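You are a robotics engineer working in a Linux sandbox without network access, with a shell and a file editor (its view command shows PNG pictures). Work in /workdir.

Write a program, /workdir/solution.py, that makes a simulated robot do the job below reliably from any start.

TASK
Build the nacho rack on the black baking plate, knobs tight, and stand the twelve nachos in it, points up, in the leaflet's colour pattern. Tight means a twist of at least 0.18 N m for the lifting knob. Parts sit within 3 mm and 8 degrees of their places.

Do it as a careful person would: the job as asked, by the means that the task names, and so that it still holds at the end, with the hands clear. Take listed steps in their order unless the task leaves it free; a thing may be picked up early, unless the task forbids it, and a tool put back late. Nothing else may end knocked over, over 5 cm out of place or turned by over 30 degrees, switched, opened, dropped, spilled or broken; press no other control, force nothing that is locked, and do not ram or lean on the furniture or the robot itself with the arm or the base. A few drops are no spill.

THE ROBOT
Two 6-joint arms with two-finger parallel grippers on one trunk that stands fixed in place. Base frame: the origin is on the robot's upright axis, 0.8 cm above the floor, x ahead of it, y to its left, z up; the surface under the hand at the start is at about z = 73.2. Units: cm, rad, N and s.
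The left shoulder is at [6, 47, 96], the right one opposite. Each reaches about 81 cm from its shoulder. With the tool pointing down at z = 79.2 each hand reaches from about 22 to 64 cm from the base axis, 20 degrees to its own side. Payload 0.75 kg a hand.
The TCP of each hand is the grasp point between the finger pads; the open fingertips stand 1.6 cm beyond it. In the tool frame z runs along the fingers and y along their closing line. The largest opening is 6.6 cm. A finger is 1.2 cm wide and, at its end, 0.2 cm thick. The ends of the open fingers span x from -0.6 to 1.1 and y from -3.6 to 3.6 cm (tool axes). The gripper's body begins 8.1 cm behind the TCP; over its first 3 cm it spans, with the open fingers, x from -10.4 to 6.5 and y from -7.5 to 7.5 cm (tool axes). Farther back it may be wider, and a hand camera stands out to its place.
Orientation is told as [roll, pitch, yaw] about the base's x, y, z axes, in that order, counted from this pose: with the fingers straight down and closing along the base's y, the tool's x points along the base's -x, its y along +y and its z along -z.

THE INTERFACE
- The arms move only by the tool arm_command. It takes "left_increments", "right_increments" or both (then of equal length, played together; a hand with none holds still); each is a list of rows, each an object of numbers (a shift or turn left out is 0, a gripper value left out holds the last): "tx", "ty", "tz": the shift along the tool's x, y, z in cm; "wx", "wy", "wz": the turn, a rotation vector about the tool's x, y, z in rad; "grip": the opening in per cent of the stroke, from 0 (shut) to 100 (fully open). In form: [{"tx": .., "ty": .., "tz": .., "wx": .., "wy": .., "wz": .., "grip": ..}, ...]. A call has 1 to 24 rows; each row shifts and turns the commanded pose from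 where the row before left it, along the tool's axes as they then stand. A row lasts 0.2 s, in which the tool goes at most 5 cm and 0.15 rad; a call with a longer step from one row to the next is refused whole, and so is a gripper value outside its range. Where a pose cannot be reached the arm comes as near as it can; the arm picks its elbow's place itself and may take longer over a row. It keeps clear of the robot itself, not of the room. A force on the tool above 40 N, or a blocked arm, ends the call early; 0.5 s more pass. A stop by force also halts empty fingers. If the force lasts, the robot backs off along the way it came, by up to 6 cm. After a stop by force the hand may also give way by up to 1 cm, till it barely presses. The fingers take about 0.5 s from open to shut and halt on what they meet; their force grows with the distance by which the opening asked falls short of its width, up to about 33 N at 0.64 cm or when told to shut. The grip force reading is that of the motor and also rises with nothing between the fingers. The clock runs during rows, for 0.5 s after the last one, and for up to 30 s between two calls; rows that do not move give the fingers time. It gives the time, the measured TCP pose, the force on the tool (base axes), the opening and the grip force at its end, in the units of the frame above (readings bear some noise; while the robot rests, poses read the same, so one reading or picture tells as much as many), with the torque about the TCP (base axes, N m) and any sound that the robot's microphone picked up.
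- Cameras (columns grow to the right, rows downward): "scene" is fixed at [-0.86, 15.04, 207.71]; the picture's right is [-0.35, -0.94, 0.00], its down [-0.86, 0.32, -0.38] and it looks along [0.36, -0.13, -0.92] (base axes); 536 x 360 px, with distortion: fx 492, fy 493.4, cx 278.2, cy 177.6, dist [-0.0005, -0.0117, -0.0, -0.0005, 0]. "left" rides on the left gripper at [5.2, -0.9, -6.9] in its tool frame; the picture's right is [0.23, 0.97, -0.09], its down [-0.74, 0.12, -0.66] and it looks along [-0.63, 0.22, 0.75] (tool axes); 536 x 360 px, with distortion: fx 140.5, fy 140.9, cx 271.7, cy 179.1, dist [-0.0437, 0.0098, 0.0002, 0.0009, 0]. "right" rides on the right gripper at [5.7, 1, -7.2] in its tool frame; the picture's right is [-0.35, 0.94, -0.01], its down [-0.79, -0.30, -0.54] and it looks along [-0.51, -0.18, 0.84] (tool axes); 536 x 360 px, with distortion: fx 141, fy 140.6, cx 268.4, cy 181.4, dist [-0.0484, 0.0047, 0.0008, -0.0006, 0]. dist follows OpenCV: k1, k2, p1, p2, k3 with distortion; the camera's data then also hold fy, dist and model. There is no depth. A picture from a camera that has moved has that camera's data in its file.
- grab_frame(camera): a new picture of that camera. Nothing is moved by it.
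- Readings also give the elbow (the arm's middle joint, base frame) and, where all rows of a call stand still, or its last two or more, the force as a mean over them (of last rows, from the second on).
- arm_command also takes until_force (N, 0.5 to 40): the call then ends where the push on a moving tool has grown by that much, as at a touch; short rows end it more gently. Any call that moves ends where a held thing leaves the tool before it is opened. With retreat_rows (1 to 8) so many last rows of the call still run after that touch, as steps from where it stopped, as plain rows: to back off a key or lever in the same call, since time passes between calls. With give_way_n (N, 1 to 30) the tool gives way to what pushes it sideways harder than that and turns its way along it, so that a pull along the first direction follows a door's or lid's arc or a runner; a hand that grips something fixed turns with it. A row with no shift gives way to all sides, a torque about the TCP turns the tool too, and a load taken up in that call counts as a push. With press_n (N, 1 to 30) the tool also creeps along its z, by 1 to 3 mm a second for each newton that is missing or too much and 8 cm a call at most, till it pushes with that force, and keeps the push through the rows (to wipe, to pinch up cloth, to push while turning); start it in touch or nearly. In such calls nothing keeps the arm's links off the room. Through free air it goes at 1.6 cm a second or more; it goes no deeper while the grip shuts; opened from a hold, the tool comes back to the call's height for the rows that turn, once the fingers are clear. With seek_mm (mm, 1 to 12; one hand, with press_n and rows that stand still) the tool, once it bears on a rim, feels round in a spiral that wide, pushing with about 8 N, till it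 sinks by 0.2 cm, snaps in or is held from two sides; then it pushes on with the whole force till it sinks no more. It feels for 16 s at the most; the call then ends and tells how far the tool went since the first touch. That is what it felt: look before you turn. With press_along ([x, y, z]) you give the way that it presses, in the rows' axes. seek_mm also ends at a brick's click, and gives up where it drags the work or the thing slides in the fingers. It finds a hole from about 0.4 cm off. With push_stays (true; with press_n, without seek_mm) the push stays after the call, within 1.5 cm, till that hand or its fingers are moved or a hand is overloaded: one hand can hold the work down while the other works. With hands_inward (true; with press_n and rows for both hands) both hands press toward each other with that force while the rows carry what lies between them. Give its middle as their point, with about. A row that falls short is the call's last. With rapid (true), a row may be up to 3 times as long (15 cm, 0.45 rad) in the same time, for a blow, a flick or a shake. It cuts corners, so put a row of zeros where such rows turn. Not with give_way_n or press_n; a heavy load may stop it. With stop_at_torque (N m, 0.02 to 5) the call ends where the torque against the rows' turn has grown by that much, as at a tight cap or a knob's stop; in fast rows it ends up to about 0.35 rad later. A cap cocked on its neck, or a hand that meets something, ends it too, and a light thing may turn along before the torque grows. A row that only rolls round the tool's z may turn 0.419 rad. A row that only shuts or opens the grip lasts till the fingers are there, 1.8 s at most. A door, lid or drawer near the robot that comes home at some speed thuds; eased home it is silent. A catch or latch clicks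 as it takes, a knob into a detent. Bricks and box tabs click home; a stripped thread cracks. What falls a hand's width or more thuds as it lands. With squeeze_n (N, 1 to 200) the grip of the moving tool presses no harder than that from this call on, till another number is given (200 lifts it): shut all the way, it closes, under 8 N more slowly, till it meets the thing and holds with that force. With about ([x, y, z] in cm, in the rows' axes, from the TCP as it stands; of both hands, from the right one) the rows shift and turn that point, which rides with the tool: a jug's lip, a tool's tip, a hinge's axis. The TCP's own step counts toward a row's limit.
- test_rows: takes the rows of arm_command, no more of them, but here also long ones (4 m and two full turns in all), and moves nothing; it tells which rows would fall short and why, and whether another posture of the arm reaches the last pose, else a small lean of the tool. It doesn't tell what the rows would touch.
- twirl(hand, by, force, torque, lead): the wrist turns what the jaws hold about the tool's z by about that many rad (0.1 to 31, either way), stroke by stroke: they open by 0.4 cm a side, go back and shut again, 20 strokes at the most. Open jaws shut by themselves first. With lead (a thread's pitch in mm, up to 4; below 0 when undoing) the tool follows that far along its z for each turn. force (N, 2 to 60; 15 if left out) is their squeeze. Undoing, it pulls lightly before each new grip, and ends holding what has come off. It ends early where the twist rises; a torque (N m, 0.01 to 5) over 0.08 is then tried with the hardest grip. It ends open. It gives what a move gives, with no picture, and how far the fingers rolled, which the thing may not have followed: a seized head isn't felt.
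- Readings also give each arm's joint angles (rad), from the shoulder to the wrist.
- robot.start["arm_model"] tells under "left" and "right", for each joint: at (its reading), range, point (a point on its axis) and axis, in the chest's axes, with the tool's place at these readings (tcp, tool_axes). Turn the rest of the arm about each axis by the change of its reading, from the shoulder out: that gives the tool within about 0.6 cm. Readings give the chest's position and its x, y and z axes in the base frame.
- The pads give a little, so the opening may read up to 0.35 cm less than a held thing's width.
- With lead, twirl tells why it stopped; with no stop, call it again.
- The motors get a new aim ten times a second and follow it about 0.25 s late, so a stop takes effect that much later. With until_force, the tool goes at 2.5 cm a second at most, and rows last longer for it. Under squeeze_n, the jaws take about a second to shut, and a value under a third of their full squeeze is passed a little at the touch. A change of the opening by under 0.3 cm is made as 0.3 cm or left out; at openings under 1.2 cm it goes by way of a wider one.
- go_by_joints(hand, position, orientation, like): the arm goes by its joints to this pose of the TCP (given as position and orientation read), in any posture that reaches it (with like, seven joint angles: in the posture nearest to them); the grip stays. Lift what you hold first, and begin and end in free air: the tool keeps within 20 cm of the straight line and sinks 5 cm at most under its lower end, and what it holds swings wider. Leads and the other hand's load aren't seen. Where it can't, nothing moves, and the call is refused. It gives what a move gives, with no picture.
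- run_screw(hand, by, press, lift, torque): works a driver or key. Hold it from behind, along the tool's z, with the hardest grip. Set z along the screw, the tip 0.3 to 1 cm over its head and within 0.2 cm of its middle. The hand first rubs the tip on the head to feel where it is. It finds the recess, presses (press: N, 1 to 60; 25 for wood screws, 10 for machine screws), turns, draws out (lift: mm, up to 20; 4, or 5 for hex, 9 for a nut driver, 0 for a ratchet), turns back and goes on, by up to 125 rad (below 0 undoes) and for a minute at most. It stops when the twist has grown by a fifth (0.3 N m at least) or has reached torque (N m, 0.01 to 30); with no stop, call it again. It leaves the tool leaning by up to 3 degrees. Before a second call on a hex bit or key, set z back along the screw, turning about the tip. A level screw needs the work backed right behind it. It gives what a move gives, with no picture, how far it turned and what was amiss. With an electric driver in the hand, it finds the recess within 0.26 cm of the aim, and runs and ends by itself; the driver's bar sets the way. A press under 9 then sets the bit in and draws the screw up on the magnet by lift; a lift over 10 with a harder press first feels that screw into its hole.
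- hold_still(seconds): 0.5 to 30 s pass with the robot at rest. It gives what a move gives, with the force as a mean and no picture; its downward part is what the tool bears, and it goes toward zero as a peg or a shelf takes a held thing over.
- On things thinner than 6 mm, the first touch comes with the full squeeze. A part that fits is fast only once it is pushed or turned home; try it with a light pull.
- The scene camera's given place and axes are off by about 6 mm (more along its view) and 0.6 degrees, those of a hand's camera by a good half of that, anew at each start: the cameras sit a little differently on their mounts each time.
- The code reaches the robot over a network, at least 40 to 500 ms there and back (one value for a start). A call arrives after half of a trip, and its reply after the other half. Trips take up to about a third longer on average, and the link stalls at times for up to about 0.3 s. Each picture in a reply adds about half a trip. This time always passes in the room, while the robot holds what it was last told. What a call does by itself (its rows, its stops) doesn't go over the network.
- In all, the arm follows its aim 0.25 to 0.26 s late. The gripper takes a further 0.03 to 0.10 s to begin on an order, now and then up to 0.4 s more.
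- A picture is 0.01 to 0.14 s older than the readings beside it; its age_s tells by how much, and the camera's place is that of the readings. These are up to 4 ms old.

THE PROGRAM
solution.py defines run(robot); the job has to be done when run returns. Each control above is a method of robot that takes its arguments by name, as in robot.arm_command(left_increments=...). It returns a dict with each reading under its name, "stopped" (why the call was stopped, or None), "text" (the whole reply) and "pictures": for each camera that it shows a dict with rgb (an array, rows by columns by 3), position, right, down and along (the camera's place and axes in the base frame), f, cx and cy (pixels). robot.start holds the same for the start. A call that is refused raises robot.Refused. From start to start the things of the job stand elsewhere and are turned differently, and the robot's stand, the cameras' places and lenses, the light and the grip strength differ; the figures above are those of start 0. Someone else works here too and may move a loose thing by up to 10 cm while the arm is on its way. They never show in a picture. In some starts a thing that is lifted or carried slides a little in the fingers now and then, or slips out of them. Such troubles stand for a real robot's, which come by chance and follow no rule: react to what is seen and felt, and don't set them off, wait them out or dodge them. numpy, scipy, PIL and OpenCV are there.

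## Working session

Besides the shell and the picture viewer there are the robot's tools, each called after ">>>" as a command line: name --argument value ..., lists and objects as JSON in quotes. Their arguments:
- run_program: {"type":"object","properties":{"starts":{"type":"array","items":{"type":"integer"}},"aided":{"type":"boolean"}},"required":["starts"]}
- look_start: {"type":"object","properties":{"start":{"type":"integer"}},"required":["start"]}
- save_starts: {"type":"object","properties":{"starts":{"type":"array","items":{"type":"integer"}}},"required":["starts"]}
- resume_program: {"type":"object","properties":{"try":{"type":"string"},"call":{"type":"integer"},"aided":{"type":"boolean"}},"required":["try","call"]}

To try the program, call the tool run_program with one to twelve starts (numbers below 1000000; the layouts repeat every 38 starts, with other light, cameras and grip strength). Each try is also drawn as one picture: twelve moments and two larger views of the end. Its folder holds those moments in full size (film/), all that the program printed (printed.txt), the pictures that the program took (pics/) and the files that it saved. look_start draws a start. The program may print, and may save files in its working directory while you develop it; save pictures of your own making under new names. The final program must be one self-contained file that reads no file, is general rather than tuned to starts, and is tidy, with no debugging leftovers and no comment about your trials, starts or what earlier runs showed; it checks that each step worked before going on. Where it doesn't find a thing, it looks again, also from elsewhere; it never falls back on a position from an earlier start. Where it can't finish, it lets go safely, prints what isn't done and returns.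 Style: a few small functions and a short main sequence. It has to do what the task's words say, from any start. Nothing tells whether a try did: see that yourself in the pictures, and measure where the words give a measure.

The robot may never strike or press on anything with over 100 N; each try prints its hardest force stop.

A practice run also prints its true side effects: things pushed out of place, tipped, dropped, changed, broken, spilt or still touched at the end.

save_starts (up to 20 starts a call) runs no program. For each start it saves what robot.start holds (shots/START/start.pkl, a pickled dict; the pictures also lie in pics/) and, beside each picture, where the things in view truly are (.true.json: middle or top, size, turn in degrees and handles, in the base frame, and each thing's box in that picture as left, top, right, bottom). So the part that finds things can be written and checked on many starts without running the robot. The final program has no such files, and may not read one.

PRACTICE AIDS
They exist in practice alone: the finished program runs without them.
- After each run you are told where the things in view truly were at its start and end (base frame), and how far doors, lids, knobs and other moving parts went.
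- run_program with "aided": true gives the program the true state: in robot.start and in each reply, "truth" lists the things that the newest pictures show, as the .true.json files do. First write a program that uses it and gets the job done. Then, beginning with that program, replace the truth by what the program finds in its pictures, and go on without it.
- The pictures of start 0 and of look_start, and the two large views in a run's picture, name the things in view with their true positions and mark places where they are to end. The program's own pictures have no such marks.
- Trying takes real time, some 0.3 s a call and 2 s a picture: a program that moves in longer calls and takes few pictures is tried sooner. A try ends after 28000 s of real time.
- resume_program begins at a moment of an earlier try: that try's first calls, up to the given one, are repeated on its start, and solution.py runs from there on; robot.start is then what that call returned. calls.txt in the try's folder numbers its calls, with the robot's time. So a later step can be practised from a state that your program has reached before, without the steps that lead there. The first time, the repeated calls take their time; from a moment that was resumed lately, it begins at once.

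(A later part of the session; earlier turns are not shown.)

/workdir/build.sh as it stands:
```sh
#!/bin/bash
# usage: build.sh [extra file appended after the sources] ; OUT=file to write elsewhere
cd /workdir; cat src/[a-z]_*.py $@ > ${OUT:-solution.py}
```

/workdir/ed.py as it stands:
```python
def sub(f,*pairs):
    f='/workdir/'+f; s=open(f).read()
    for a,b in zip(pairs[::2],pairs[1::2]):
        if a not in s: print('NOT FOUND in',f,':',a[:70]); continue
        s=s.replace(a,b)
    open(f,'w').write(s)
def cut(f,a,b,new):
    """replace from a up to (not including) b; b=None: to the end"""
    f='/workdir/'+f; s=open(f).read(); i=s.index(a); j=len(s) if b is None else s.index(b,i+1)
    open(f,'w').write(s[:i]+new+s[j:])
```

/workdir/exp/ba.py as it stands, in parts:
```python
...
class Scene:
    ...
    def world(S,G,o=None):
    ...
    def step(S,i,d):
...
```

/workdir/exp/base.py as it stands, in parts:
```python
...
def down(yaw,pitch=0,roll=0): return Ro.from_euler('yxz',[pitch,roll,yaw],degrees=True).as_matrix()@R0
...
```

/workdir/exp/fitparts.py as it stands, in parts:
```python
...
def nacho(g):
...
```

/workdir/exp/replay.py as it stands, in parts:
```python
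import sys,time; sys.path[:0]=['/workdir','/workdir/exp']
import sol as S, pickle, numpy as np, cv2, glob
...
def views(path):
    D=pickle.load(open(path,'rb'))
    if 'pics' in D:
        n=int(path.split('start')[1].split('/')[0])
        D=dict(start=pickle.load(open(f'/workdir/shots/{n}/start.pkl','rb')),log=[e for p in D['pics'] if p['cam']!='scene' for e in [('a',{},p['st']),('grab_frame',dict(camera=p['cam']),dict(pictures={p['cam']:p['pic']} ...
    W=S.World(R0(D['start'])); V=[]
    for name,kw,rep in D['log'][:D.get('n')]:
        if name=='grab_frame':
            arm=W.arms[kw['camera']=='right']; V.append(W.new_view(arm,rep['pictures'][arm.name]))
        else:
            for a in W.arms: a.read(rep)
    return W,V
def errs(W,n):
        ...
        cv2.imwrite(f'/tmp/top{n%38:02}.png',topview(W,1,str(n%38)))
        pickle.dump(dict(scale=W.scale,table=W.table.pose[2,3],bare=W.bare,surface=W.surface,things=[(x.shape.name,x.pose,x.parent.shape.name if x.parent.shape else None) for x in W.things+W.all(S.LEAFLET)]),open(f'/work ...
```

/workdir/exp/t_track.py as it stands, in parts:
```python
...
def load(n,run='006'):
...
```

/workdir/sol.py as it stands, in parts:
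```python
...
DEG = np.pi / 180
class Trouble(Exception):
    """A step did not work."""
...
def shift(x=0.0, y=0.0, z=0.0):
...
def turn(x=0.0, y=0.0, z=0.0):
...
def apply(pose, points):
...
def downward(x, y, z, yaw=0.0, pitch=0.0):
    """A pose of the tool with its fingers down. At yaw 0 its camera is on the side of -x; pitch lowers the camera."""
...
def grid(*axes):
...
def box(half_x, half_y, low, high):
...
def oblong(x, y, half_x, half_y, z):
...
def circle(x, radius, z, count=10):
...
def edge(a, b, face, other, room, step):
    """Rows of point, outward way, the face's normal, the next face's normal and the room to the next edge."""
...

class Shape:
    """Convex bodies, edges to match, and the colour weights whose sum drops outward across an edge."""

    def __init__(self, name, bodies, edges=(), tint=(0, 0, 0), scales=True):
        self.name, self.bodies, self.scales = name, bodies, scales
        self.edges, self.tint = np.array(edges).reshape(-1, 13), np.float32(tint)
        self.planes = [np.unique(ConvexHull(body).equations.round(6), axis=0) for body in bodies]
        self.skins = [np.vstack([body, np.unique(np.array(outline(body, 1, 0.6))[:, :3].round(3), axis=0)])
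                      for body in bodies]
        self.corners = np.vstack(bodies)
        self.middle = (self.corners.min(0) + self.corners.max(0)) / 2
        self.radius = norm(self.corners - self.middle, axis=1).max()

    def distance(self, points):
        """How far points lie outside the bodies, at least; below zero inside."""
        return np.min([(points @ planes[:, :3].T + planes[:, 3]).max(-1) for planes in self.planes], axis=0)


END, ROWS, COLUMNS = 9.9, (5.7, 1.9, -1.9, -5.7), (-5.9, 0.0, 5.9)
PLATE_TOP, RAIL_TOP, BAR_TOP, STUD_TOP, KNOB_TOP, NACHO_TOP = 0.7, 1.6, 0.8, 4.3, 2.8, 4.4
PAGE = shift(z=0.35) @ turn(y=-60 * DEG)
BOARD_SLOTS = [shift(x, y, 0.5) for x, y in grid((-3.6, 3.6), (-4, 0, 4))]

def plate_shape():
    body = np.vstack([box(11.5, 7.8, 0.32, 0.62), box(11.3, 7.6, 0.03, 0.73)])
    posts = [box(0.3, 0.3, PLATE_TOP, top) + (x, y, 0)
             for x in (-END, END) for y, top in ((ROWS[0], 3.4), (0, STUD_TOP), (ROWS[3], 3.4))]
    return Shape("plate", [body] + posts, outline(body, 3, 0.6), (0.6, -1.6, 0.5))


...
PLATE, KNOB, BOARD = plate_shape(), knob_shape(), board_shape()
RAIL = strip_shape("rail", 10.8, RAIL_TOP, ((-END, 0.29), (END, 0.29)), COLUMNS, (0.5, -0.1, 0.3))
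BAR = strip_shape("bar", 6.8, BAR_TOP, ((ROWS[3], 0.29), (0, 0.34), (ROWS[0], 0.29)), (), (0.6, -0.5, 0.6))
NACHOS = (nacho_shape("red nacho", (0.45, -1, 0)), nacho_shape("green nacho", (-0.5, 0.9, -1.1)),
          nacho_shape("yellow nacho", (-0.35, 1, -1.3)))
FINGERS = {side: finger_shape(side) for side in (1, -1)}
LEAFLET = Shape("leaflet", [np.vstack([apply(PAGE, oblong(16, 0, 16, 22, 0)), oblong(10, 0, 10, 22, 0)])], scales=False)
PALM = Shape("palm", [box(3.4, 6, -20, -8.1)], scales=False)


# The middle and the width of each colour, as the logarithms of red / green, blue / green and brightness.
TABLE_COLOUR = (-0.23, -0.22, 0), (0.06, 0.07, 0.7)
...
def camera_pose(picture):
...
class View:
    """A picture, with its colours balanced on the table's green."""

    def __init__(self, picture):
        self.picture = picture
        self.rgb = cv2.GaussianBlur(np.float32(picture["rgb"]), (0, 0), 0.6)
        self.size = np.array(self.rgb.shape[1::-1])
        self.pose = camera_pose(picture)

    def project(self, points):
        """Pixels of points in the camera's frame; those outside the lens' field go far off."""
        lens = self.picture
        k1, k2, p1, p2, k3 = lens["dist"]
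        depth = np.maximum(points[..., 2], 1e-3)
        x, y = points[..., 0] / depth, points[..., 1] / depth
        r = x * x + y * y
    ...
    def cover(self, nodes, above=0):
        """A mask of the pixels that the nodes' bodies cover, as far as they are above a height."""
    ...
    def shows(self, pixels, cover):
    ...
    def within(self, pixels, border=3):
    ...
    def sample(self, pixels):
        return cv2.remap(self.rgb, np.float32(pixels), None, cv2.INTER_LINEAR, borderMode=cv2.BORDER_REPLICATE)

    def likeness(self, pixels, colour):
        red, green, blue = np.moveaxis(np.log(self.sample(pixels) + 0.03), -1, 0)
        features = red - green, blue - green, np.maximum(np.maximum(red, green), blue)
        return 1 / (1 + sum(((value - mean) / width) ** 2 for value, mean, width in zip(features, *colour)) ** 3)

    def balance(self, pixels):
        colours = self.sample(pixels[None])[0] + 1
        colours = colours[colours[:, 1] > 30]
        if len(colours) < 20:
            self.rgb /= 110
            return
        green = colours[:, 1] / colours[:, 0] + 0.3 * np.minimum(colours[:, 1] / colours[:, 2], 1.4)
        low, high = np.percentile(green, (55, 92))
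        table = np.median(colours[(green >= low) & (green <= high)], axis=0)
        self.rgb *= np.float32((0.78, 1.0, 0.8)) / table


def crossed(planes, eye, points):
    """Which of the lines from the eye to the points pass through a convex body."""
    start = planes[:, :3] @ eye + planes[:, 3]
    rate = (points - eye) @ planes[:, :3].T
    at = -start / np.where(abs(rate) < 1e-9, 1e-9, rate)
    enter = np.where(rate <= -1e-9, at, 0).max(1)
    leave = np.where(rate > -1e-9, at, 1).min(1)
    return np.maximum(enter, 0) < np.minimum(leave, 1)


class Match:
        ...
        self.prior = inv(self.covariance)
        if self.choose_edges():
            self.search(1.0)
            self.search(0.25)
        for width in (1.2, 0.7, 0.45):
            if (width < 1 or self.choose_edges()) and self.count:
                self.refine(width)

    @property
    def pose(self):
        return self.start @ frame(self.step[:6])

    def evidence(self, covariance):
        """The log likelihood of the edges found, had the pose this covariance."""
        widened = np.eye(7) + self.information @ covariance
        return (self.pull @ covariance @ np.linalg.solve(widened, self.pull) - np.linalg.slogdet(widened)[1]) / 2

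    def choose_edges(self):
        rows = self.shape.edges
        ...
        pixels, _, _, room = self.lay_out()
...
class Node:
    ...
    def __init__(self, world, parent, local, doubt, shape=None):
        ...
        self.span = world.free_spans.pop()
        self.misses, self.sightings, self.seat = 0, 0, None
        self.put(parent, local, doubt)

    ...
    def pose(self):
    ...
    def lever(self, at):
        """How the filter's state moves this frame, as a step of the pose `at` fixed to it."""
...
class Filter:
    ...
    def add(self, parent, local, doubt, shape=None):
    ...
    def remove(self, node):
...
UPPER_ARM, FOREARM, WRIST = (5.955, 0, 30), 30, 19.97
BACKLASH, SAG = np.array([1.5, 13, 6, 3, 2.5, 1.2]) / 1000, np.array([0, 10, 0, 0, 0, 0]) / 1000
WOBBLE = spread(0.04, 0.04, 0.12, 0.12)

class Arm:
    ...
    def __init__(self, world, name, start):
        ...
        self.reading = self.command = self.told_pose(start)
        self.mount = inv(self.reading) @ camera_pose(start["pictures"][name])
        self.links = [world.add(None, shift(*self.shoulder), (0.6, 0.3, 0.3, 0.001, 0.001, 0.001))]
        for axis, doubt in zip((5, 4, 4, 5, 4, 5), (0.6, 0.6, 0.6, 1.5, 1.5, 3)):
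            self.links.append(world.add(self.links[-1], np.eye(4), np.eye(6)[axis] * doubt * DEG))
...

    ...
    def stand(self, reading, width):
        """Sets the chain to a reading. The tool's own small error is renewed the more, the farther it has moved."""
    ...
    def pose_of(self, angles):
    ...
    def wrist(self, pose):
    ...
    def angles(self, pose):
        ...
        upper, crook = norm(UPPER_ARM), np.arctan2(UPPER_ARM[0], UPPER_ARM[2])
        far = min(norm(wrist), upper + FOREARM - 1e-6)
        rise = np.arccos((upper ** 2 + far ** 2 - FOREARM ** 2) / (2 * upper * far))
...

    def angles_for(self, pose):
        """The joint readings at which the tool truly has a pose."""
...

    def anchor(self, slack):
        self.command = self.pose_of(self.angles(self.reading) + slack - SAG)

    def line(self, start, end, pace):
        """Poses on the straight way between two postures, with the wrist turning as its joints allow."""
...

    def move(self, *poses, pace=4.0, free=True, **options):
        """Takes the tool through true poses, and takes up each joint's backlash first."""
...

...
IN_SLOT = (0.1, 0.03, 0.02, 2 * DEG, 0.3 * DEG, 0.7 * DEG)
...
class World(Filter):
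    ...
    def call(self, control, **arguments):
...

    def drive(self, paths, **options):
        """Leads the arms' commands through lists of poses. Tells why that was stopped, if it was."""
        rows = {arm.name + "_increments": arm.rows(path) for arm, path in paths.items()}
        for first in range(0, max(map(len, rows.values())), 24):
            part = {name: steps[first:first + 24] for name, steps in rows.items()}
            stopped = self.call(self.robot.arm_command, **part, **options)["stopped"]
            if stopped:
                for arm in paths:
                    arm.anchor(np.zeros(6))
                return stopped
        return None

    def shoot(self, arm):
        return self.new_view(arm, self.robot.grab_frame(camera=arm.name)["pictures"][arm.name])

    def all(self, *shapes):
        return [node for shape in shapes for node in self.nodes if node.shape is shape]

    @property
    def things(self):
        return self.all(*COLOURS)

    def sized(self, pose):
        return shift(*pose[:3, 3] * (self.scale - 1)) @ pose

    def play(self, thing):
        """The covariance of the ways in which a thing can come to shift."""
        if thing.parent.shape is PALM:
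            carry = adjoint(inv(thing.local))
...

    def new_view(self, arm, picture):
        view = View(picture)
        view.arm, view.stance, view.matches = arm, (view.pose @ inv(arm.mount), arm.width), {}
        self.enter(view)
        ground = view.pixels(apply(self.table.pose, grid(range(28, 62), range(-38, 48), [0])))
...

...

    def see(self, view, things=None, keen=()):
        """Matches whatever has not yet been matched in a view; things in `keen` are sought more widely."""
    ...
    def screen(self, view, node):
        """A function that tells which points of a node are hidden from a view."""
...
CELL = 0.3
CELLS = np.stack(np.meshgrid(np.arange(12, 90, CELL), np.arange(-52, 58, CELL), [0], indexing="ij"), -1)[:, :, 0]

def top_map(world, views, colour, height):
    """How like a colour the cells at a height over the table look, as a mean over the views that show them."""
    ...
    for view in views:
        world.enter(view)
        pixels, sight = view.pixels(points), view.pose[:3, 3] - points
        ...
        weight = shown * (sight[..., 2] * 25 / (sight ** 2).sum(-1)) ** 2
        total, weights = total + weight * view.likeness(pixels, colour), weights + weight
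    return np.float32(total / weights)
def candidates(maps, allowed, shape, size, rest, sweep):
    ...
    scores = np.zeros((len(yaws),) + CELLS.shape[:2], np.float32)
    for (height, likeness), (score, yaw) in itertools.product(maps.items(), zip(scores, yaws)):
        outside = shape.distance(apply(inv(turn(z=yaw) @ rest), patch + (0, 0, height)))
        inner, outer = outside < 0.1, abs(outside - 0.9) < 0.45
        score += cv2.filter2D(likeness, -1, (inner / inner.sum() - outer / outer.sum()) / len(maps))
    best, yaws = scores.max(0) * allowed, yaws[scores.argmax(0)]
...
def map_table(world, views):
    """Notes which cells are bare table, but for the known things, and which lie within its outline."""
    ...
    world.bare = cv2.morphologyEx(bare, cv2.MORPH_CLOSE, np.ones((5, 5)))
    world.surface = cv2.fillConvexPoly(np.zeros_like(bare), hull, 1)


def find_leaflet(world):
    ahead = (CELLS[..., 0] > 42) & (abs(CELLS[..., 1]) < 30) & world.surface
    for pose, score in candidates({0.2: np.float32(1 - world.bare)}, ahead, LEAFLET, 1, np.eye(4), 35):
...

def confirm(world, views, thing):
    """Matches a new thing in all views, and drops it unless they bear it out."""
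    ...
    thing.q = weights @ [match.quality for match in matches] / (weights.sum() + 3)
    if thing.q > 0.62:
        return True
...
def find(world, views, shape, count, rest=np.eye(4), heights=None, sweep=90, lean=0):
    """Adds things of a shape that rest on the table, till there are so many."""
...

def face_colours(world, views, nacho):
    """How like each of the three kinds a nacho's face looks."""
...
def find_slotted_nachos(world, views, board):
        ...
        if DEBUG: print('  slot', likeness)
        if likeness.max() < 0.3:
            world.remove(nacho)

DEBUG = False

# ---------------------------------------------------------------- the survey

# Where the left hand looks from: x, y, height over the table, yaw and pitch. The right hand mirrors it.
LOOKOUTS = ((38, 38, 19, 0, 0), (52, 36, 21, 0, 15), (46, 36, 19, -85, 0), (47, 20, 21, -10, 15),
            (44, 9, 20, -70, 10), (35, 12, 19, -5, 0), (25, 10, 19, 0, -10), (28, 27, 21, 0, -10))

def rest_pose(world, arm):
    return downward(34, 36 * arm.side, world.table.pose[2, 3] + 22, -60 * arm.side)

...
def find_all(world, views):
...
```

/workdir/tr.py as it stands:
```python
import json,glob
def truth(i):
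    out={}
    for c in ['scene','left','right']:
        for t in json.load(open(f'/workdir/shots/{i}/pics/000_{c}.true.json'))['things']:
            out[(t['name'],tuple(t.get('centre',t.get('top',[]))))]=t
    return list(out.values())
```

View /workdir/v/a.png

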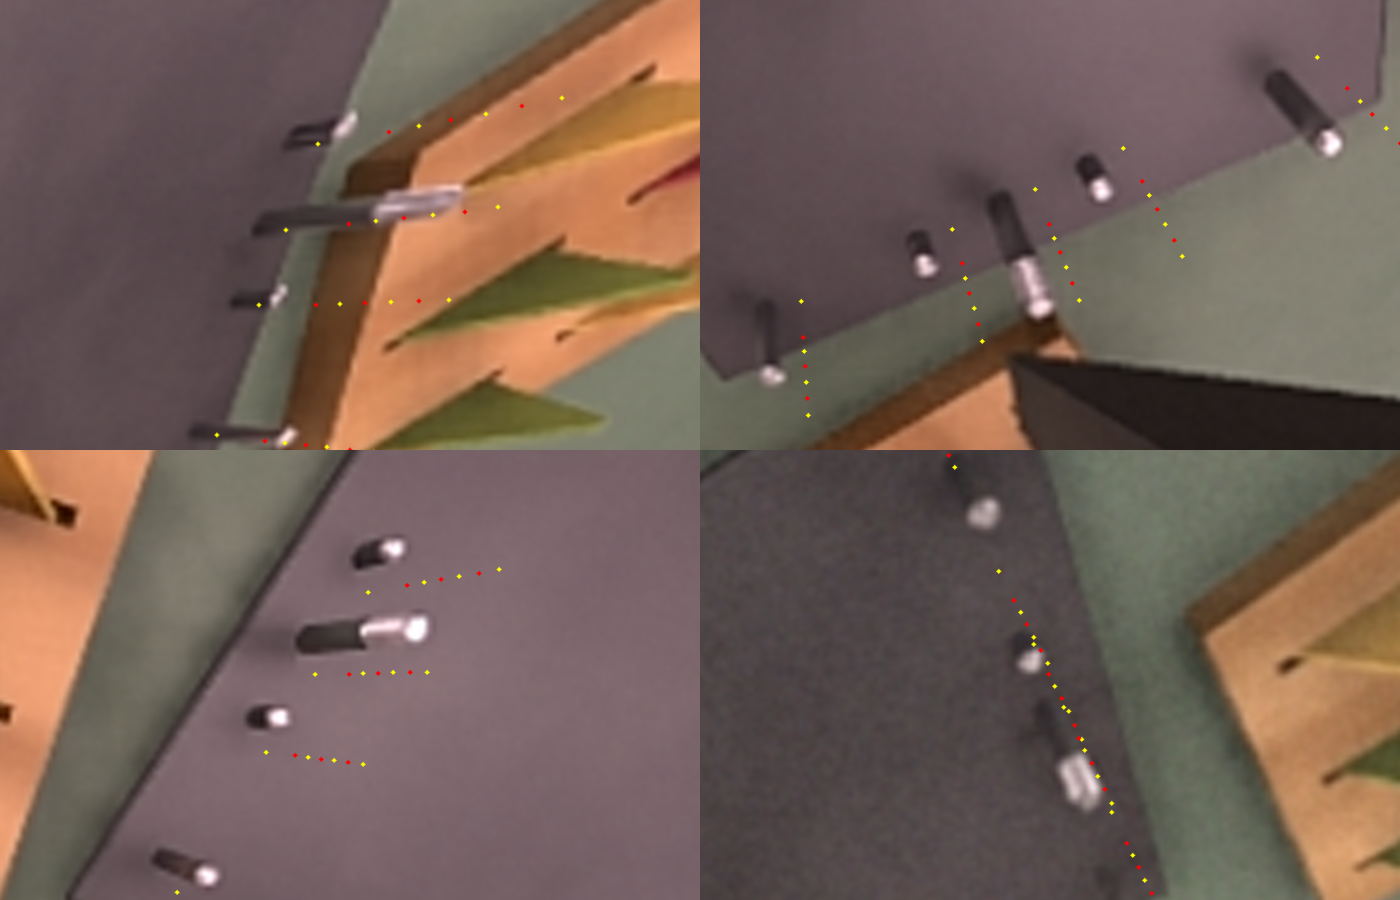

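```bash
cd /workdir && cat > /tmp/t.py <<'E'
import sys; sys.path[:0]=['/workdir/exp']
from replay import *
for r in glob.glob('runs/00[46]_*/log.pkl'):
    D=pickle.load(open(r,'rb')); s={}
    for i,p in enumerate(D['pics']):
        for t in p['truth']: s.setdefault((t['name'],tuple(t['centre'])),[]).append(i)
    n=int(r.split('start')[1].split('/')[0]); T0={(t['name'],tuple(t['centre'])) for t in truth(n)}
    print(r,len(s),[(k,min(v),max(v)) for k,v in s.items() if 'plate' in k[0]])
W,V=views('runs/004_start21/log.pkl'); V=V[::2]; S.DEBUG=True; S.map_table(W,V); S.find(W,V,S.PLATE,1); p=W.all(S.PLATE)[0]; print(p.pose[:3,3],W.scale); S.find(W,V,S.RAIL,4);print(p.pose[:3,3],W.scale)
print(['%d:%.2f'%(v.matches[p].count,v.matches[p].quality) for v in sorted(V,key=lambda v:np.linalg.norm(v.pose[:3,3]-p.middle)) if p in v.matches])
E
python /tmp/t.py 2>&1 | tail -24
```

```text
runs/004_start19/log.pkl 16 [(('baking plate', (52.1, 4.4, 76.8)), 0, 60)]
  plate score 0.42 q 0.75 [36.3 -2.8] [0. 0. 0. 0.]
[36.3 -2.8 74. ] 1.0
  rail score 0.47 q 0.93 [ 21. -16.] [ 0.  0.  0. -0.]
  rail score 0.46 q 0.94 [ 26.1 -18.1] [0. 0. 0. 0.]
  rail score 0.38 q 0.43 [54.9 -3.7] [ 0.  0.  0. -0.]
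  rail score 0.36 q 0.41 [54.9  5.6] [0. 0. 0. 0.]
  rail score 0.35 q 0.39 [54.9  0.5] [ 0.  0.  0. -0.]
  rail score 0.34 q 0.84 [24.6  9.8] [ 1.45  0.37  0.   -0.02]
  rail score 0.33 q 0.22 [60.9 14.9] [-0. -0.  0.  0.]
  rail score 0.33 q 0.43 [55.2 -8.2] [-0.  0.  0. -0.]
  rail score 0.33 q 0.25 [54.9  9.8] [-0.  0.  0.  0.]
  rail score 0.32 q 0.45 [ 55.5 -13.3] [-0.  0.  0. -0.]
  rail score 0.31 q 0.35 [65.1 14.9] [0. 0. 0. 0.]
  rail score 0.26 q 0.37 [ 55.8 -17.5] [0. 0. 0. 0.]
  rail score 0.25 q 0.20 [55.8 13.7] [0. 0. 0. 0.]
  rail score 0.24 q 0.28 [ 65.7 -22.6] [0. 0. 0. 0.]
  rail score 0.24 q 0.40 [24.9 -4.9] [ 0.  0.  0. -0.]
  rail score 0.22 q 0.33 [ 56.4 -21.7] [ 0. -0.  0. -0.]
  rail score 0.22 q 0.32 [ 73.2 -43. ] [0. 0. 0. 0.]
  rail score 0.21 q 0.33 [ 26.1 -30.7] [0. 0. 0. 0.]
  rail score 0.21 q 0.11 [60.9 12.8] [0. 0. 0. 0.]
[36.3  -2.8  73.62] 0.9690060946520008
['25:1.00', '38:0.97', '31:0.91', '16:0.91', '36:1.00', '20:0.99', '57:0.93', '32:0.24', '18:0.99', '58:0.96', '64:0.76', '39:0.96', '31:0.92', '95:0.75', '64:0.79', '0:0.00', '0:0.00', '34:1.00', '0:0.00', '49:0.98', '0:0.00', '33:0.74', '0:0.00', '18:0.48', '25:1.00', '0:0.00', '22:0.69', '0:0.00', '51:0.66', '117:0.52']
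```

```bash
cd /workdir && python - <<'E'
from ed import *
# ---- shapes
sub('src/b_shapes.py','''class Shape:
    """Convex bodies, edges to match, and the colour weights whose sum drops outward across an edge."""

    def __init__(self, name, bodies, edges=(), tint=(0, 0, 0), scales=True):
        self.name, self.bodies, self.scales = name, bodies, scales
''','''def surface(corners, step):
    """Points all over a convex body, about a step apart."""
    points = []
    for a, b, c in corners[ConvexHull(corners).simplices]:
        shares = grid(*[np.linspace(0, 1, int(2 * norm(side) / step) + 2) for side in (b - a, c - a)])
        points.append(a + shares[shares.sum(1) < 1.001] @ [b - a, c - a])
    points = np.vstack([corners, *points])
    return np.vstack([corners, points[np.unique(np.round(points / step), axis=0, return_index=True)[1]]])


class Shape:
    """Convex bodies, edges to match, and the colour weights whose sum drops outward across an edge."""

    def __init__(self, name, bodies, edges=(), tint=(0, 0, 0), scales=True):
        self.name, self.bodies, self.scales = name, bodies, scales
        self.surface = np.vstack([surface(body, 0.3 if scales else 0.6) for body in bodies])
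''',
'''PLATE_TOP, RAIL_TOP, BAR_TOP, STUD_TOP, KNOB_TOP, NACHO_TOP = 0.7, 1.6, 0.8, 4.3, 2.8, 4.4
PAGE = shift(z=0.35) @ turn(y=-60 * DEG)
''','''PLATE_TOP, RAIL_TOP, BAR_TOP, KNOB_TOP, NACHO_TOP = 0.7, 1.6, 0.8, 2.8, 4.4
SHORT_PIN_TOP, LONG_PIN_TOP, STUD_TOP, SLOT_DEPTH = 1.8, 3.0, 4.3, 1.2
''',"((ROWS[0], 3.4), (0, STUD_TOP), (ROWS[3], 3.4))","((ROWS[0], LONG_PIN_TOP), (0, STUD_TOP), (ROWS[3], LONG_PIN_TOP))",
'''LEAFLET = Shape("leaflet", [np.vstack([apply(PAGE, oblong(16, 0, 16, 22, 0)), oblong(10, 0, 10, 22, 0)])], scales=False)
''','',
'''PALM = Shape("palm", [box(3.4, 6, -20, -8.1)], scales=False)

''','''PALM = Shape("palm", [box(3.4, 6, -20, -8.1)], scales=False)
HAND_ROOM = np.vstack([surface(body, 0.9) for body in (
    box(4.2, 8, -20, -7.5), box(9, 3.3, -12, -7.4) - (2, 0, 0), box(2, 3, -12, -5.8) + (5.5, 0, 0))])
''')
# ---- vision
sub('src/c_vision.py','''    """A picture, with its colours balanced on the table's green."""

    def __init__(self, picture):
        self.picture = picture
''','''    """A picture of a hand's camera, with the stance of its arm and the matches made in it."""

    def __init__(self, arm, picture):
        self.arm, self.picture, self.matches = arm, picture, {}
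''','''        self.pose = camera_pose(picture)
''','''        self.pose = camera_pose(picture)
        self.stance = self.pose @ inv(arm.mount), arm.width

    def enter(self):
        """Puts the arm as it stood for this picture."""
        self.arm.stand(*self.stance)
        self.pose = self.arm.camera.pose
''','''        return cv2.remap(self.rgb, np.float32(pixels), None, cv2.INTER_LINEAR, borderMode=cv2.BORDER_REPLICATE)
''','''        colours = cv2.remap(self.rgb, np.float32(pixels), None, cv2.INTER_LINEAR, borderMode=cv2.BORDER_REPLICATE)
        return colours * self.arm.gain
''')
cut('src/c_vision.py','    def balance(','def crossed','\n')
sub('src/c_vision.py','** 3)\n\n\ndef crossed','** 3)\n\n\ndef crossed')
sub('src/d_world.py','        self.misses, self.sightings, self.seat = 0, 0, None\n','',
'''    def distance(self, points):
        return self.shape''','''    @property
    def points(self):
        return apply(self.pose, self.shape.surface * self.size)

    @property
    def held(self):
        return self.parent.shape is PALM

    def distance(self, points):
        return self.shape''')
# ---- arm
sub('src/e_arm.py',"np.array([1.5, 13, 6, 3, 2.5, 1.2]) / 1000","np.array([2, 14, 6, 3, 3, 3]) / 1000",
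'''        self.mount = inv(self.reading) @ camera_pose(start["pictures"][name])
''','''        self.mount = inv(self.reading) @ camera_pose(start["pictures"][name])
        self.gain = np.float32(1)
''',"far = min(norm(wrist), upper + FOREARM - 1e-6)","far = min(norm(wrist), upper + FOREARM - 0.05)")
cut('src/e_arm.py','    def move(self',None,'''    def route(self, poses, pace):
        """The commands that take the tool through true poses, with each joint's backlash taken up first."""
        stops = [self.angles(self.reading)] + [self.angles_for(pose) for pose in poses]
        slack, path = self.slack.clip(-BACKLASH, BACKLASH), []
        for start, end in zip(stops, stops[1:]):
            slack = np.where(abs(end - start) > 0.0005, np.sign(end - start) * BACKLASH, slack)
            path += self.line(self.angles((path or [self.command])[-1]), start + slack - SAG, 4)
            path += self.line(start + slack - SAG, end + slack - SAG, pace)
        return path + path[-1:]

    def move(self, *poses, pace=4.0):
        self.world.drive({self: self.route(poses, pace)})

    def nudge(self, at, step, sharpness):
        """Moves a frame that rides with the tool by a small step. The shoulder, which sticks most, only sinks."""
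        rows = self.tool.lever(at)
        rates = np.stack([rows[:, link.span][:, axis] for link, axis in zip(self.links[1:], JOINT_AXES)], 1)
        system = np.vstack([rates * sharpness[:, None], np.diag(RELUCTANCE)])
        way = np.linalg.lstsq(system, np.r_[step * sharpness, np.zeros(6)], rcond=None)[0]
        way[1] = max(way[1], 0)
        sense = np.sign(way) * (abs(way) > LEAST_TURN)
        way += sense * np.maximum(0.6 * BACKLASH - sense * self.slack, 0)
        start = self.angles(self.command)
        self.world.drive({self: self.line(start, start + way, 1.5)})

    def grip(self, width, **options):
        rows = [{"grip": float(np.clip(width / 0.066, 0, 100))}]
        self.world.call(self.world.robot.arm_command, **{self.name + "_increments": rows}, **options)


''')
sub('src/e_arm.py','zip((5, 4, 4, 5, 4, 5), (0.6','zip(JOINT_AXES, (0.6','WOBBLE = spread','''JOINT_AXES, RELUCTANCE = (5, 4, 4, 5, 4, 5), (100, 50, 200, 100, 70, 70)
LEAST_TURN = np.array([1, 1.5, 3, 2, 2, 2]) / 1000
WOBBLE = spread''',
'''    @property
    def slack(self):''','''    @property
    def load(self):
        return next((thing for thing in self.world.things if thing.parent is self.tool), None)

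    @property
    def slack(self):''','''    def anchor(self, slack):
        self.command = self.pose_of(self.angles(self.reading) + slack - SAG)

''','')
# ---- scene
cut('src/f_scene.py','    def drive(','    def all(','''    def drive(self, paths, **options):
        """Leads the arms' commands through lists of poses, all in the same time."""
        count = max(map(len, paths.values()))
        rows = {arm.name + "_increments": arm.rows([path[k * len(path) // count] for k in range(count)])
                for arm, path in paths.items()}
        for first in range(0, count, 24):
            part = {name: steps[first:first + 24] for name, steps in rows.items()}
            stopped = self.call(self.robot.arm_command, **part, **options)["stopped"]
            if stopped:
                for arm in paths:
                    arm.command = arm.reading
                raise Trouble(stopped)

    def shoot(self, arm):
        return View(arm, self.robot.grab_frame(camera=arm.name)["pictures"][arm.name])

    def look(self, arm, *keen):
        view = self.shoot(arm)
        self.see(view, keen=keen)
        return view

    @property
    def level(self):
        return self.table.pose[2, 3]

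''')
cut('src/f_scene.py','    def new_view(','    def see(','')
sub('src/f_scene.py','self.enter(view)','view.enter()','if thing.parent.shape is PALM:','if thing.held:')
sub('src/g_find.py','world.enter(view)','view.enter()')
cut('src/g_find.py','def find_leaflet','def confirm','')
sub('src/g_find.py','def top_map(','''def balance(world, views):
    """Sets each camera's gains so that the table has its usual green."""
    for arm in world.arms:
        colours = []
        for view in (view for view in views if view.arm is arm):
            view.enter()
            pixels = view.pixels(grid(range(30, 62), range(-36, 46), [world.level]))
            colours.append(view.sample(pixels[None])[0, view.shows(pixels, view.cover(arm.fingers))])
        colours = np.vstack(colours) / arm.gain + 1
        colours = colours[colours[:, 1] > 30]
        green = colours[:, 1] / colours[:, 0] + 0.3 * np.minimum(colours[:, 1] / colours[:, 2], 1.4)
        low, high = np.percentile(green, (60, 92))
        arm.gain = np.float32((0.78, 1.0, 0.8) / np.median(colours[(green >= low) & (green <= high)], axis=0))


def top_map(''',
'''    world.surface = cv2.fillConvexPoly(np.zeros_like(bare), hull, 1)
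''','''    world.surface = cv2.fillConvexPoly(np.zeros_like(bare), hull, 1)
    unknown = (1 - world.bare) & (world.surface | (CELLS[..., 0] > 55) & (CELLS[..., 1] > -30))
    world.hills = (cv2.distanceTransform(unknown, cv2.DIST_L2, 3) * CELL * 2).clip(0, 30)
    world.hills[CELLS[..., 0] < 17] = 84.5 - world.level
''','def confirm(world, views, thing):','def confirm(world, views, thing, least=0.62):',
'if thing.q > 0.62:','if thing.q > least and any(match.taken for match in matches):',
'''        if likeness.max() < 0.3:
            world.remove(nacho)
''','''        if likeness.max() < 0.3:
            nacho.shape = NACHOS[2]
            confirm(world, views, nacho, 0.4)
''','\nDEBUG = False\n','\nDEBUG = False\n\n')
sub('src/h_survey.py','''((38, 38, 19, 0, 0), (52, 36, 21, 0, 15), (46, 36, 19, -85, 0), (47, 20, 21, -10, 15),
            (44, 9, 20, -70, 10), (35, 12, 19, -5, 0), (25, 10, 19, 0, -10), (28, 27, 21, 0, -10))''',
'''((36, 40, 19, 0, 10), (58, 36, 22, 0, 30), (54, 36, 20, -85, 10), (51, 21, 21, -10, 25),
            (47, 9, 21, -60, 20), (40, 10, 20, -10, 15), (29, 12, 20, 0, 0), (30, 27, 21, 0, 0))''',
'    find_leaflet(world)\n','','world.table.pose[2, 3]','world.level')
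sub('exp/replay.py','W.new_view(arm,','S.View(arm,','    return W,V','    S.balance(W,V)\n    return W,V','+W.all(S.LEAFLET)','','bare=W.bare,','bare=W.bare,hills=W.hills,')
E
cat > src/i_plan.py <<'E'
# ---------------------------------------------------------------- planning

REACH, HOVER = 59.9, 4.0


class Place:
    """Where a thing is to sit on a parent, and how far it is guided on its way down."""

    def __init__(self, parent, local, depth=0.0):
        self.parent, self.local, self.depth = parent, local, depth

    @property
    def seat(self):
        return self.parent.world.sized(self.local) if self.parent.shape else self.local

    @property
    def pose(self):
        return self.parent.pose @ self.seat

    def turns(self, shape):
        """The same place, in each of the ways round that are alike for a shape."""
        angles = np.arange(0, 360, 30 if shape is KNOB else 180) * DEG
        return [Place(self.parent, self.local @ turn(z=angle), self.depth) for angle in angles]

    def miss(self, thing):
        """How far any corner of a thing is from where it belongs."""
        corners = np.array([(0, 0, 0), (0, 0, KNOB_TOP)]) if thing.shape is KNOB else thing.shape.corners
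        return min(norm(apply(place.pose, corners) - apply(thing.pose, corners), axis=1).max()
                   for place in self.turns(thing.shape)[:2])

    def sitter(self, *shapes, within=1.5):
        near = [thing for thing in self.parent.world.all(*shapes) if not thing.held and self.miss(thing) < within]
        return min(near, key=self.miss, default=None)


def grasp_at(x, y, low, yaw, pitch):
    """A pose of the tool with its pads at a spot and its fingertips down to a height."""
    pose = downward(x, y, 0, yaw, pitch) @ shift(x=-0.27 * (pitch != 0), z=-1.0)
    return shift(z=low - apply(pose, FINGERS[1].bodies[0])[:, 2].min()) @ pose


def grasps(shape):
    """The ways to hold a shape, as pairs of a cost and a pose of the tool. The lean is about the closing line."""
    spots, lows = {RAIL: ((-3, 0, 3, -6, -9), [0.5]), BAR: ((-2.5, 0, 2.5, -5.5), [0.2]),
                   KNOB: ([0], [1.4])}.get(shape, ([0], (1.7, 2.3)))
    pitches = (0, -10, 10, -20, 20, -30, 30, 40, 50)
    return [((pitch / 30) ** 2 + (max(abs(x + 1.5), 1.5) / 4) ** 2 + 3 * (low - lows[0]), turn(z=yaw * DEG) @ grasp_at(x, 0, low, 0, pitch))
            for x, low, pitch, yaw in itertools.product(spots, lows, pitches, range(0, 360, 30 if shape is KNOB else 180))]


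def opening(thing):
    return {RAIL: 3.3, BAR: 3.3, KNOB: 4.4}.get(thing.shape, 1.5)


def cells_of(points):
    index = np.int32((points[..., :2] - CELLS[0, 0, :2]) / CELL + 0.5).clip(0, np.array(CELLS.shape[:2]) - 1)
    return index[..., 0], index[..., 1]


def relief(world, without=()):
    """The heights of all that stands on the table, a little widened. What is unknown counts as a steep hill."""
    heights = world.hills.copy()
    for thing in world.things:
        if not (thing.held or thing in without or thing.parent in without):
            points = thing.points
            np.maximum.at(heights, cells_of(points), points[:, 2] - world.level)
    return cv2.dilate(heights, np.ones((3, 3))) + world.level


def clearance(heights, points):
    return (points[:, 2] - heights[cells_of(points)]).min()


def hand_points(width):
    return np.vstack([HAND_ROOM] + [FINGERS[side].surface + (0, side * width / 2, 0) for side in (1, -1)])


def strain(arm, pose, heights, hand):
    """The cost of bringing a hand down to a pose; infinite where it is out of reach or something is in the way."""
    if norm(arm.wrist(pose)) > REACH + 1.5 or clearance(heights, apply(pose, hand)) < 0:
        return np.inf
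    angles = arm.angles_for(pose)
    far = norm(arm.wrist(arm.pose_of(angles)) + (0, 0, 2))
    if far > REACH or far < 22 or abs(angles[5]) > 2.9 or angles[4] > 2.1:
        return np.inf
    return (max(far - 57, 0) / 3) ** 2 + 0.05 * angles[5] ** 2


def holds_at(world, thing, pose, heights):
    """The ways in which a thing could be taken at a pose, as cost, arm and grasp, best first."""
    hand = hand_points(opening(thing))
    holds = [(cost + strain(arm, pose @ grasp, heights, hand), arm, grasp)
             for cost, grasp in GRASPS[thing.shape] for arm in world.arms]
    return sorted((hold for hold in holds if hold[0] < np.inf), key=lambda hold: hold[0])


def best_way(thing, holds, place, heights):
    """The cheapest of the holds with which a thing can be set on a place: cost, arm, grasp and the turned place."""
    best, hand = (np.inf, None, None, None), hand_points(opening(thing))
    turns = [(turned, turned.pose) for turned in place.turns(thing.shape)]
    for (cost, arm, grasp), (turned, pose) in itertools.product(holds, turns):
        if cost < best[0]:
            best = min(best, (cost + strain(arm, pose @ grasp, heights, hand), arm, grasp, turned), key=lambda way: way[0])
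    return best


def free_spots(world, thing, kept_free):
    """Places on the table with room for a thing, the nearest to it and to the middle of the work first."""
    free = np.uint8((relief(world, [thing]) < world.level + 0.1) & world.surface & ~kept_free)
    room = cv2.distanceTransform(free, cv2.DIST_L2, 3) * CELL
    spots = grid(np.arange(24, 62, 2.0), np.arange(-44, 45, 2.0), [0])
    outline_points, found = np.vstack(thing.shape.skins)[::3] * thing.size, []
    for yaw in np.arange(0, 1 if thing.shape is KNOB else 180, 15) * DEG:
        least = room[cells_of(spots[:, None] + apply(turn(z=yaw), outline_points))].min(1)
        cost = norm(spots - thing.middle * (1, 1, 0), axis=1) / 2 + norm(spots - (36, 0, 0), axis=1) - 6 * least.clip(0, 4)
        found += [(cost[k], *spots[k], yaw) for k in np.flatnonzero(least > 1.5)]
    chosen = []
    for _, *spot, yaw in sorted(found):
        if all(norm(place.local[:3, 3] - spot) > 5 for place in chosen):
            chosen.append(Place(world.table, shift(*spot) @ turn(z=yaw)))
            yield chosen[-1]


def free_slots(world):
    """The empty slots in the boards, and then those in the rack."""
    places = [Place(board, slot, 1.0) for board in world.all(BOARD) for slot in BOARD_SLOTS]
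    places += [place for row in nacho_places(world)[::-1] for place in row]
    return [place for place in places if not place.sitter(*NACHOS)]


def plan_way(world, thing, place):
    """The first leg of the best way for a thing to a place: straight there, or else to where it can be taken anew."""
    heights, without = relief(world), relief(world, [thing])
    holds = holds_at(world, thing, thing.pose, heights)
    upright = (lambda ways: [way for way in ways if way[2][2, 2] < -0.999]) if thing.shape is KNOB else list
    best = best_way(thing, upright(holds), place, without)
    if best[0] > RELAY_COST + 1 and holds:
        stops = free_slots(world) if thing.shape in NACHOS else free_spots(world, thing, np.zeros_like(world.bare, bool))
        for stop in itertools.islice(stops, 24):
            cost, *leg = best_way(thing, holds, stop, without)
            if cost + RELAY_COST < best[0]:
                cost += best_way(thing, upright(holds_at(world, thing, stop.pose, without)), place, without)[0]
                best = min(best, (cost + RELAY_COST + 2 * (stop.parent.shape is BOARD), *leg), key=lambda way: way[0])
    return best


RELAY_COST = 3
GRASPS = {shape: grasps(shape) for shape in (RAIL, BAR, KNOB, *NACHOS)}


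E
OUT=sol.py ./build.sh && time python -c "
import sol as S; print(len(S.HAND_ROOM),[len(s.surface) for s in S.COLOURS],len(S.FINGERS[1].surface))" && python exp/replay.py runs/007_start1 runs/007_start2 runs/007_start38 runs/006_start*
```

```text
1962 [8964, 4910, 1654, 874, 400, 175, 175, 175] 525
1 7s [1, 2, 4, 2, 2, 4, 4, 4] [-0.11 -0.3  -0.19 -0.44] max 0.12 loose [] minq 0.85
2 6s [1, 2, 4, 2, 2, 4, 4, 4] [0.21 0.06 0.12 0.05] max 0.23 loose [] minq 0.69
38 7s [1, 2, 4, 2, 2, 4, 4, 5] [-0.23  0.32  0.28  0.25] max 0.11 loose [0] minq 0.71
0 6s [1, 2, 4, 2, 2, 4, 4, 4] [-0.1   0.11  0.25  0.22] max 0.12 loose [1] minq 0.75
10 6s [1, 2, 4, 2, 2, 4, 4, 5] [ 0.02 -0.03 -0.03  0.04] max 0.08 loose [0] minq 0.67
14 6s [1, 2, 4, 2, 2, 4, 4, 5] [-0.21  0.35 -0.08  0.32] max 0.12 loose [1] minq 0.51
17 6s [1, 2, 4, 2, 2, 4, 4, 5] [-0.06  0.02  0.12 -0.01] max 0.14 loose [0] minq 0.69
21 12s [1, 2, 3, 2, 2, 4, 3, 5] [-0.16 -0.07  0.08  1.23] max 43.25 loose [] minq 0.74
22 6s [1, 2, 4, 2, 2, 4, 4, 4] [-0.06 -0.42 -0.04 -0.18] max 0.14 loose [] minq 0.47
25 5s [1, 2, 4, 2, 1, 4, 4, 4] [0.02 0.15 0.26 0.15] max 0.15 loose [] minq 0.93
27 5s [1, 2, 4, 2, 2, 4, 4, 4] [ 0.   -0.07 -0.03 -0.23] max 0.08 loose [] minq 0.87
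29 6s [1, 2, 4, 2, 1, 4, 4, 5] [-0.13 -0.07 -0.   -0.11] max 0.37 loose [1] minq 0.47
32 6s [1, 2, 4, 2, 2, 4, 4, 4] [-0.15 -0.09 -0.01  0.  ] max 0.18 loose [] minq 0.82
35 5s [1, 2, 4, 2, 2, 4, 4, 4] [-0.12 -0.14 -0.01 -0.03] max 0.11 loose [] minq 0.86
4 5s [1, 2, 4, 2, 2, 4, 4, 4] [-0.13  0.15  0.16  0.1 ] max 0.14 loose [] minq 0.84
real	0m1.053s
user	0m1.186s
sys	0m0.052s
```

```bash
cd /workdir && python - <<'E'
from ed import *
cut('src/c_vision.py','    def likeness(','def crossed','''    def hues(self, pixels):
        red, green, blue = np.moveaxis(np.log(self.sample(pixels) + 0.03), -1, 0)
        return red - green, blue - green, np.maximum(np.maximum(red, green), blue)


def likeness(hues, colour):
    return 1 / (1 + sum(((value - mean) / width) ** 2 for value, mean, width in zip(hues, *colour)) ** 3)


''')
sub('src/g_find.py','view.likeness(pixels, colour), weights','likeness(view.hues(pixels), colour), weights','for (height, likeness), (score','for (height, cells), (score','cv2.filter2D(likeness,','cv2.filter2D(cells,',
'def confirm(world, views, thing, least=0.62):','def confirm(world, views, thing):','thing.q > least','thing.q > 0.62')
cut('src/g_find.py','def face_colours','\nDEBUG','''def face_hues(world, views, nacho):
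    """The colour of a nacho's face against that of its board, as a weighted median over the views."""
    rows = [np.zeros((4, 1)) + [[0], [0], [0], [0.02]]]
    for view in views:
        view.enter()
        sight = apply(inv(nacho.pose), view.pose[:3, 3])
        points = apply(nacho.pose, np.array([(-0.7, 0, 1.8), (0.7, 0, 1.8), (0, 0, 2), (0, 0, 2.4)]) * nacho.size)
        wood = apply(nacho.parent.pose, grid([0], (-4, -2, 0, 2, 4), [1.5]) * nacho.size)
        wood = wood[view.within(view.pixels(wood)) & ~world.screen(view, nacho.parent)(wood)]
        if len(wood):
            shown = view.within(view.pixels(points)) & ~world.screen(view, nacho)(points, 1.2)
            hues = np.squeeze(view.hues(view.pixels(points)[None])) - np.median(view.hues(view.pixels(wood)[None]), axis=2)
            rows.append(np.vstack([hues, shown * (25 * sight[1] / (sight @ sight)) ** 2]))
    *hues, weights = np.hstack(rows)
    return [np.sort(hue)[np.searchsorted(np.cumsum(weights[np.argsort(hue)]), weights.sum() / 2)] for hue in hues]


def find_slotted_nachos(world, views, board):
    nachos = [world.add(board, world.sized(slot), IN_SLOT, NACHOS[0]) for slot in BOARD_SLOTS]
    for nacho, (red, blue, light) in [(nacho, face_hues(world, views, nacho)) for nacho in nachos]:
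        nacho.shape = NACHOS[0 if red + blue > 0.3 else 1 if red < -0.17 else 2]
        if DEBUG: print('  slot', np.array([red, blue, light]))
        if nacho.shape is not NACHOS[0] and blue + 0.4 * light > -0.06:
            world.remove(nacho)

''')
E
OUT=sol.py ./build.sh; cat > /tmp/t.py <<'E'
import sys; sys.path[:0]=['/workdir/exp']
from replay import *
F=[]; f0=S.face_hues
def f(*a):
    h=f0(*a); F.append(h); return h
S.face_hues=f
for r in sorted(glob.glob('runs/00[67]*/log.pkl')):
    W,V=views(r); S.find_all(W,V); print(r,[len(W.all(s)) for s in S.COLOURS])
im=np.full((500,1000,3),255,np.uint8)
for r,b,l in F:
    cv2.circle(im,(int(200+r*350),int(250-b*400)),2,(0,0,0),-1); cv2.circle(im,(int(700+r*350),int(250-(b+.4*l)*400)),2,(0,0,0),-1)
for x in (200,700): cv2.line(im,(x,0),(x,500),(200,200,200)); cv2.line(im,(x-60,0),(x-60,500),(0,200,0))
cv2.line(im,(0,250),(1000,250),(200,200,200)); cv2.line(im,(500,274),(1000,274),(0,0,200)); cv2.imwrite('v/a.png',im)
E
python /tmp/t.py; ls runs
```

```text
runs/006_start0/log.pkl [1, 2, 4, 2, 2, 4, 4, 4]
runs/006_start10/log.pkl [1, 2, 4, 2, 2, 4, 4, 4]
runs/006_start14/log.pkl [1, 2, 4, 2, 2, 4, 4, 5]
runs/006_start17/log.pkl [1, 2, 4, 2, 2, 4, 4, 4]
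runs/006_start21/log.pkl [1, 2, 3, 2, 2, 4, 4, 4]
runs/006_start22/log.pkl [1, 2, 4, 2, 2, 4, 4, 4]
runs/006_start25/log.pkl [1, 2, 4, 2, 1, 4, 4, 4]
runs/006_start27/log.pkl [1, 2, 4, 2, 2, 4, 4, 3]
runs/006_start29/log.pkl [1, 2, 4, 2, 1, 4, 4, 4]
runs/006_start32/log.pkl [1, 2, 4, 2, 2, 4, 4, 4]
runs/006_start35/log.pkl [1, 2, 4, 2, 2, 4, 4, 4]
runs/006_start4/log.pkl [1, 2, 4, 2, 2, 4, 4, 4]
runs/007_start1/log.pkl [1, 2, 4, 2, 2, 4, 4, 4]
runs/007_start2/log.pkl [1, 2, 4, 2, 2, 4, 4, 4]
runs/007_start38/log.pkl [1, 2, 4, 2, 2, 4, 4, 4]
003_start0
004_start11
004_start19
004_start21
005_start19
006_start0
006_start10
006_start14
006_start17
006_start21
006_start22
006_start25
006_start27
006_start29
006_start32
006_start35
006_start4
007_start1
007_start2
007_start38
008_start38
009_start38
010_start38
010_start40
```

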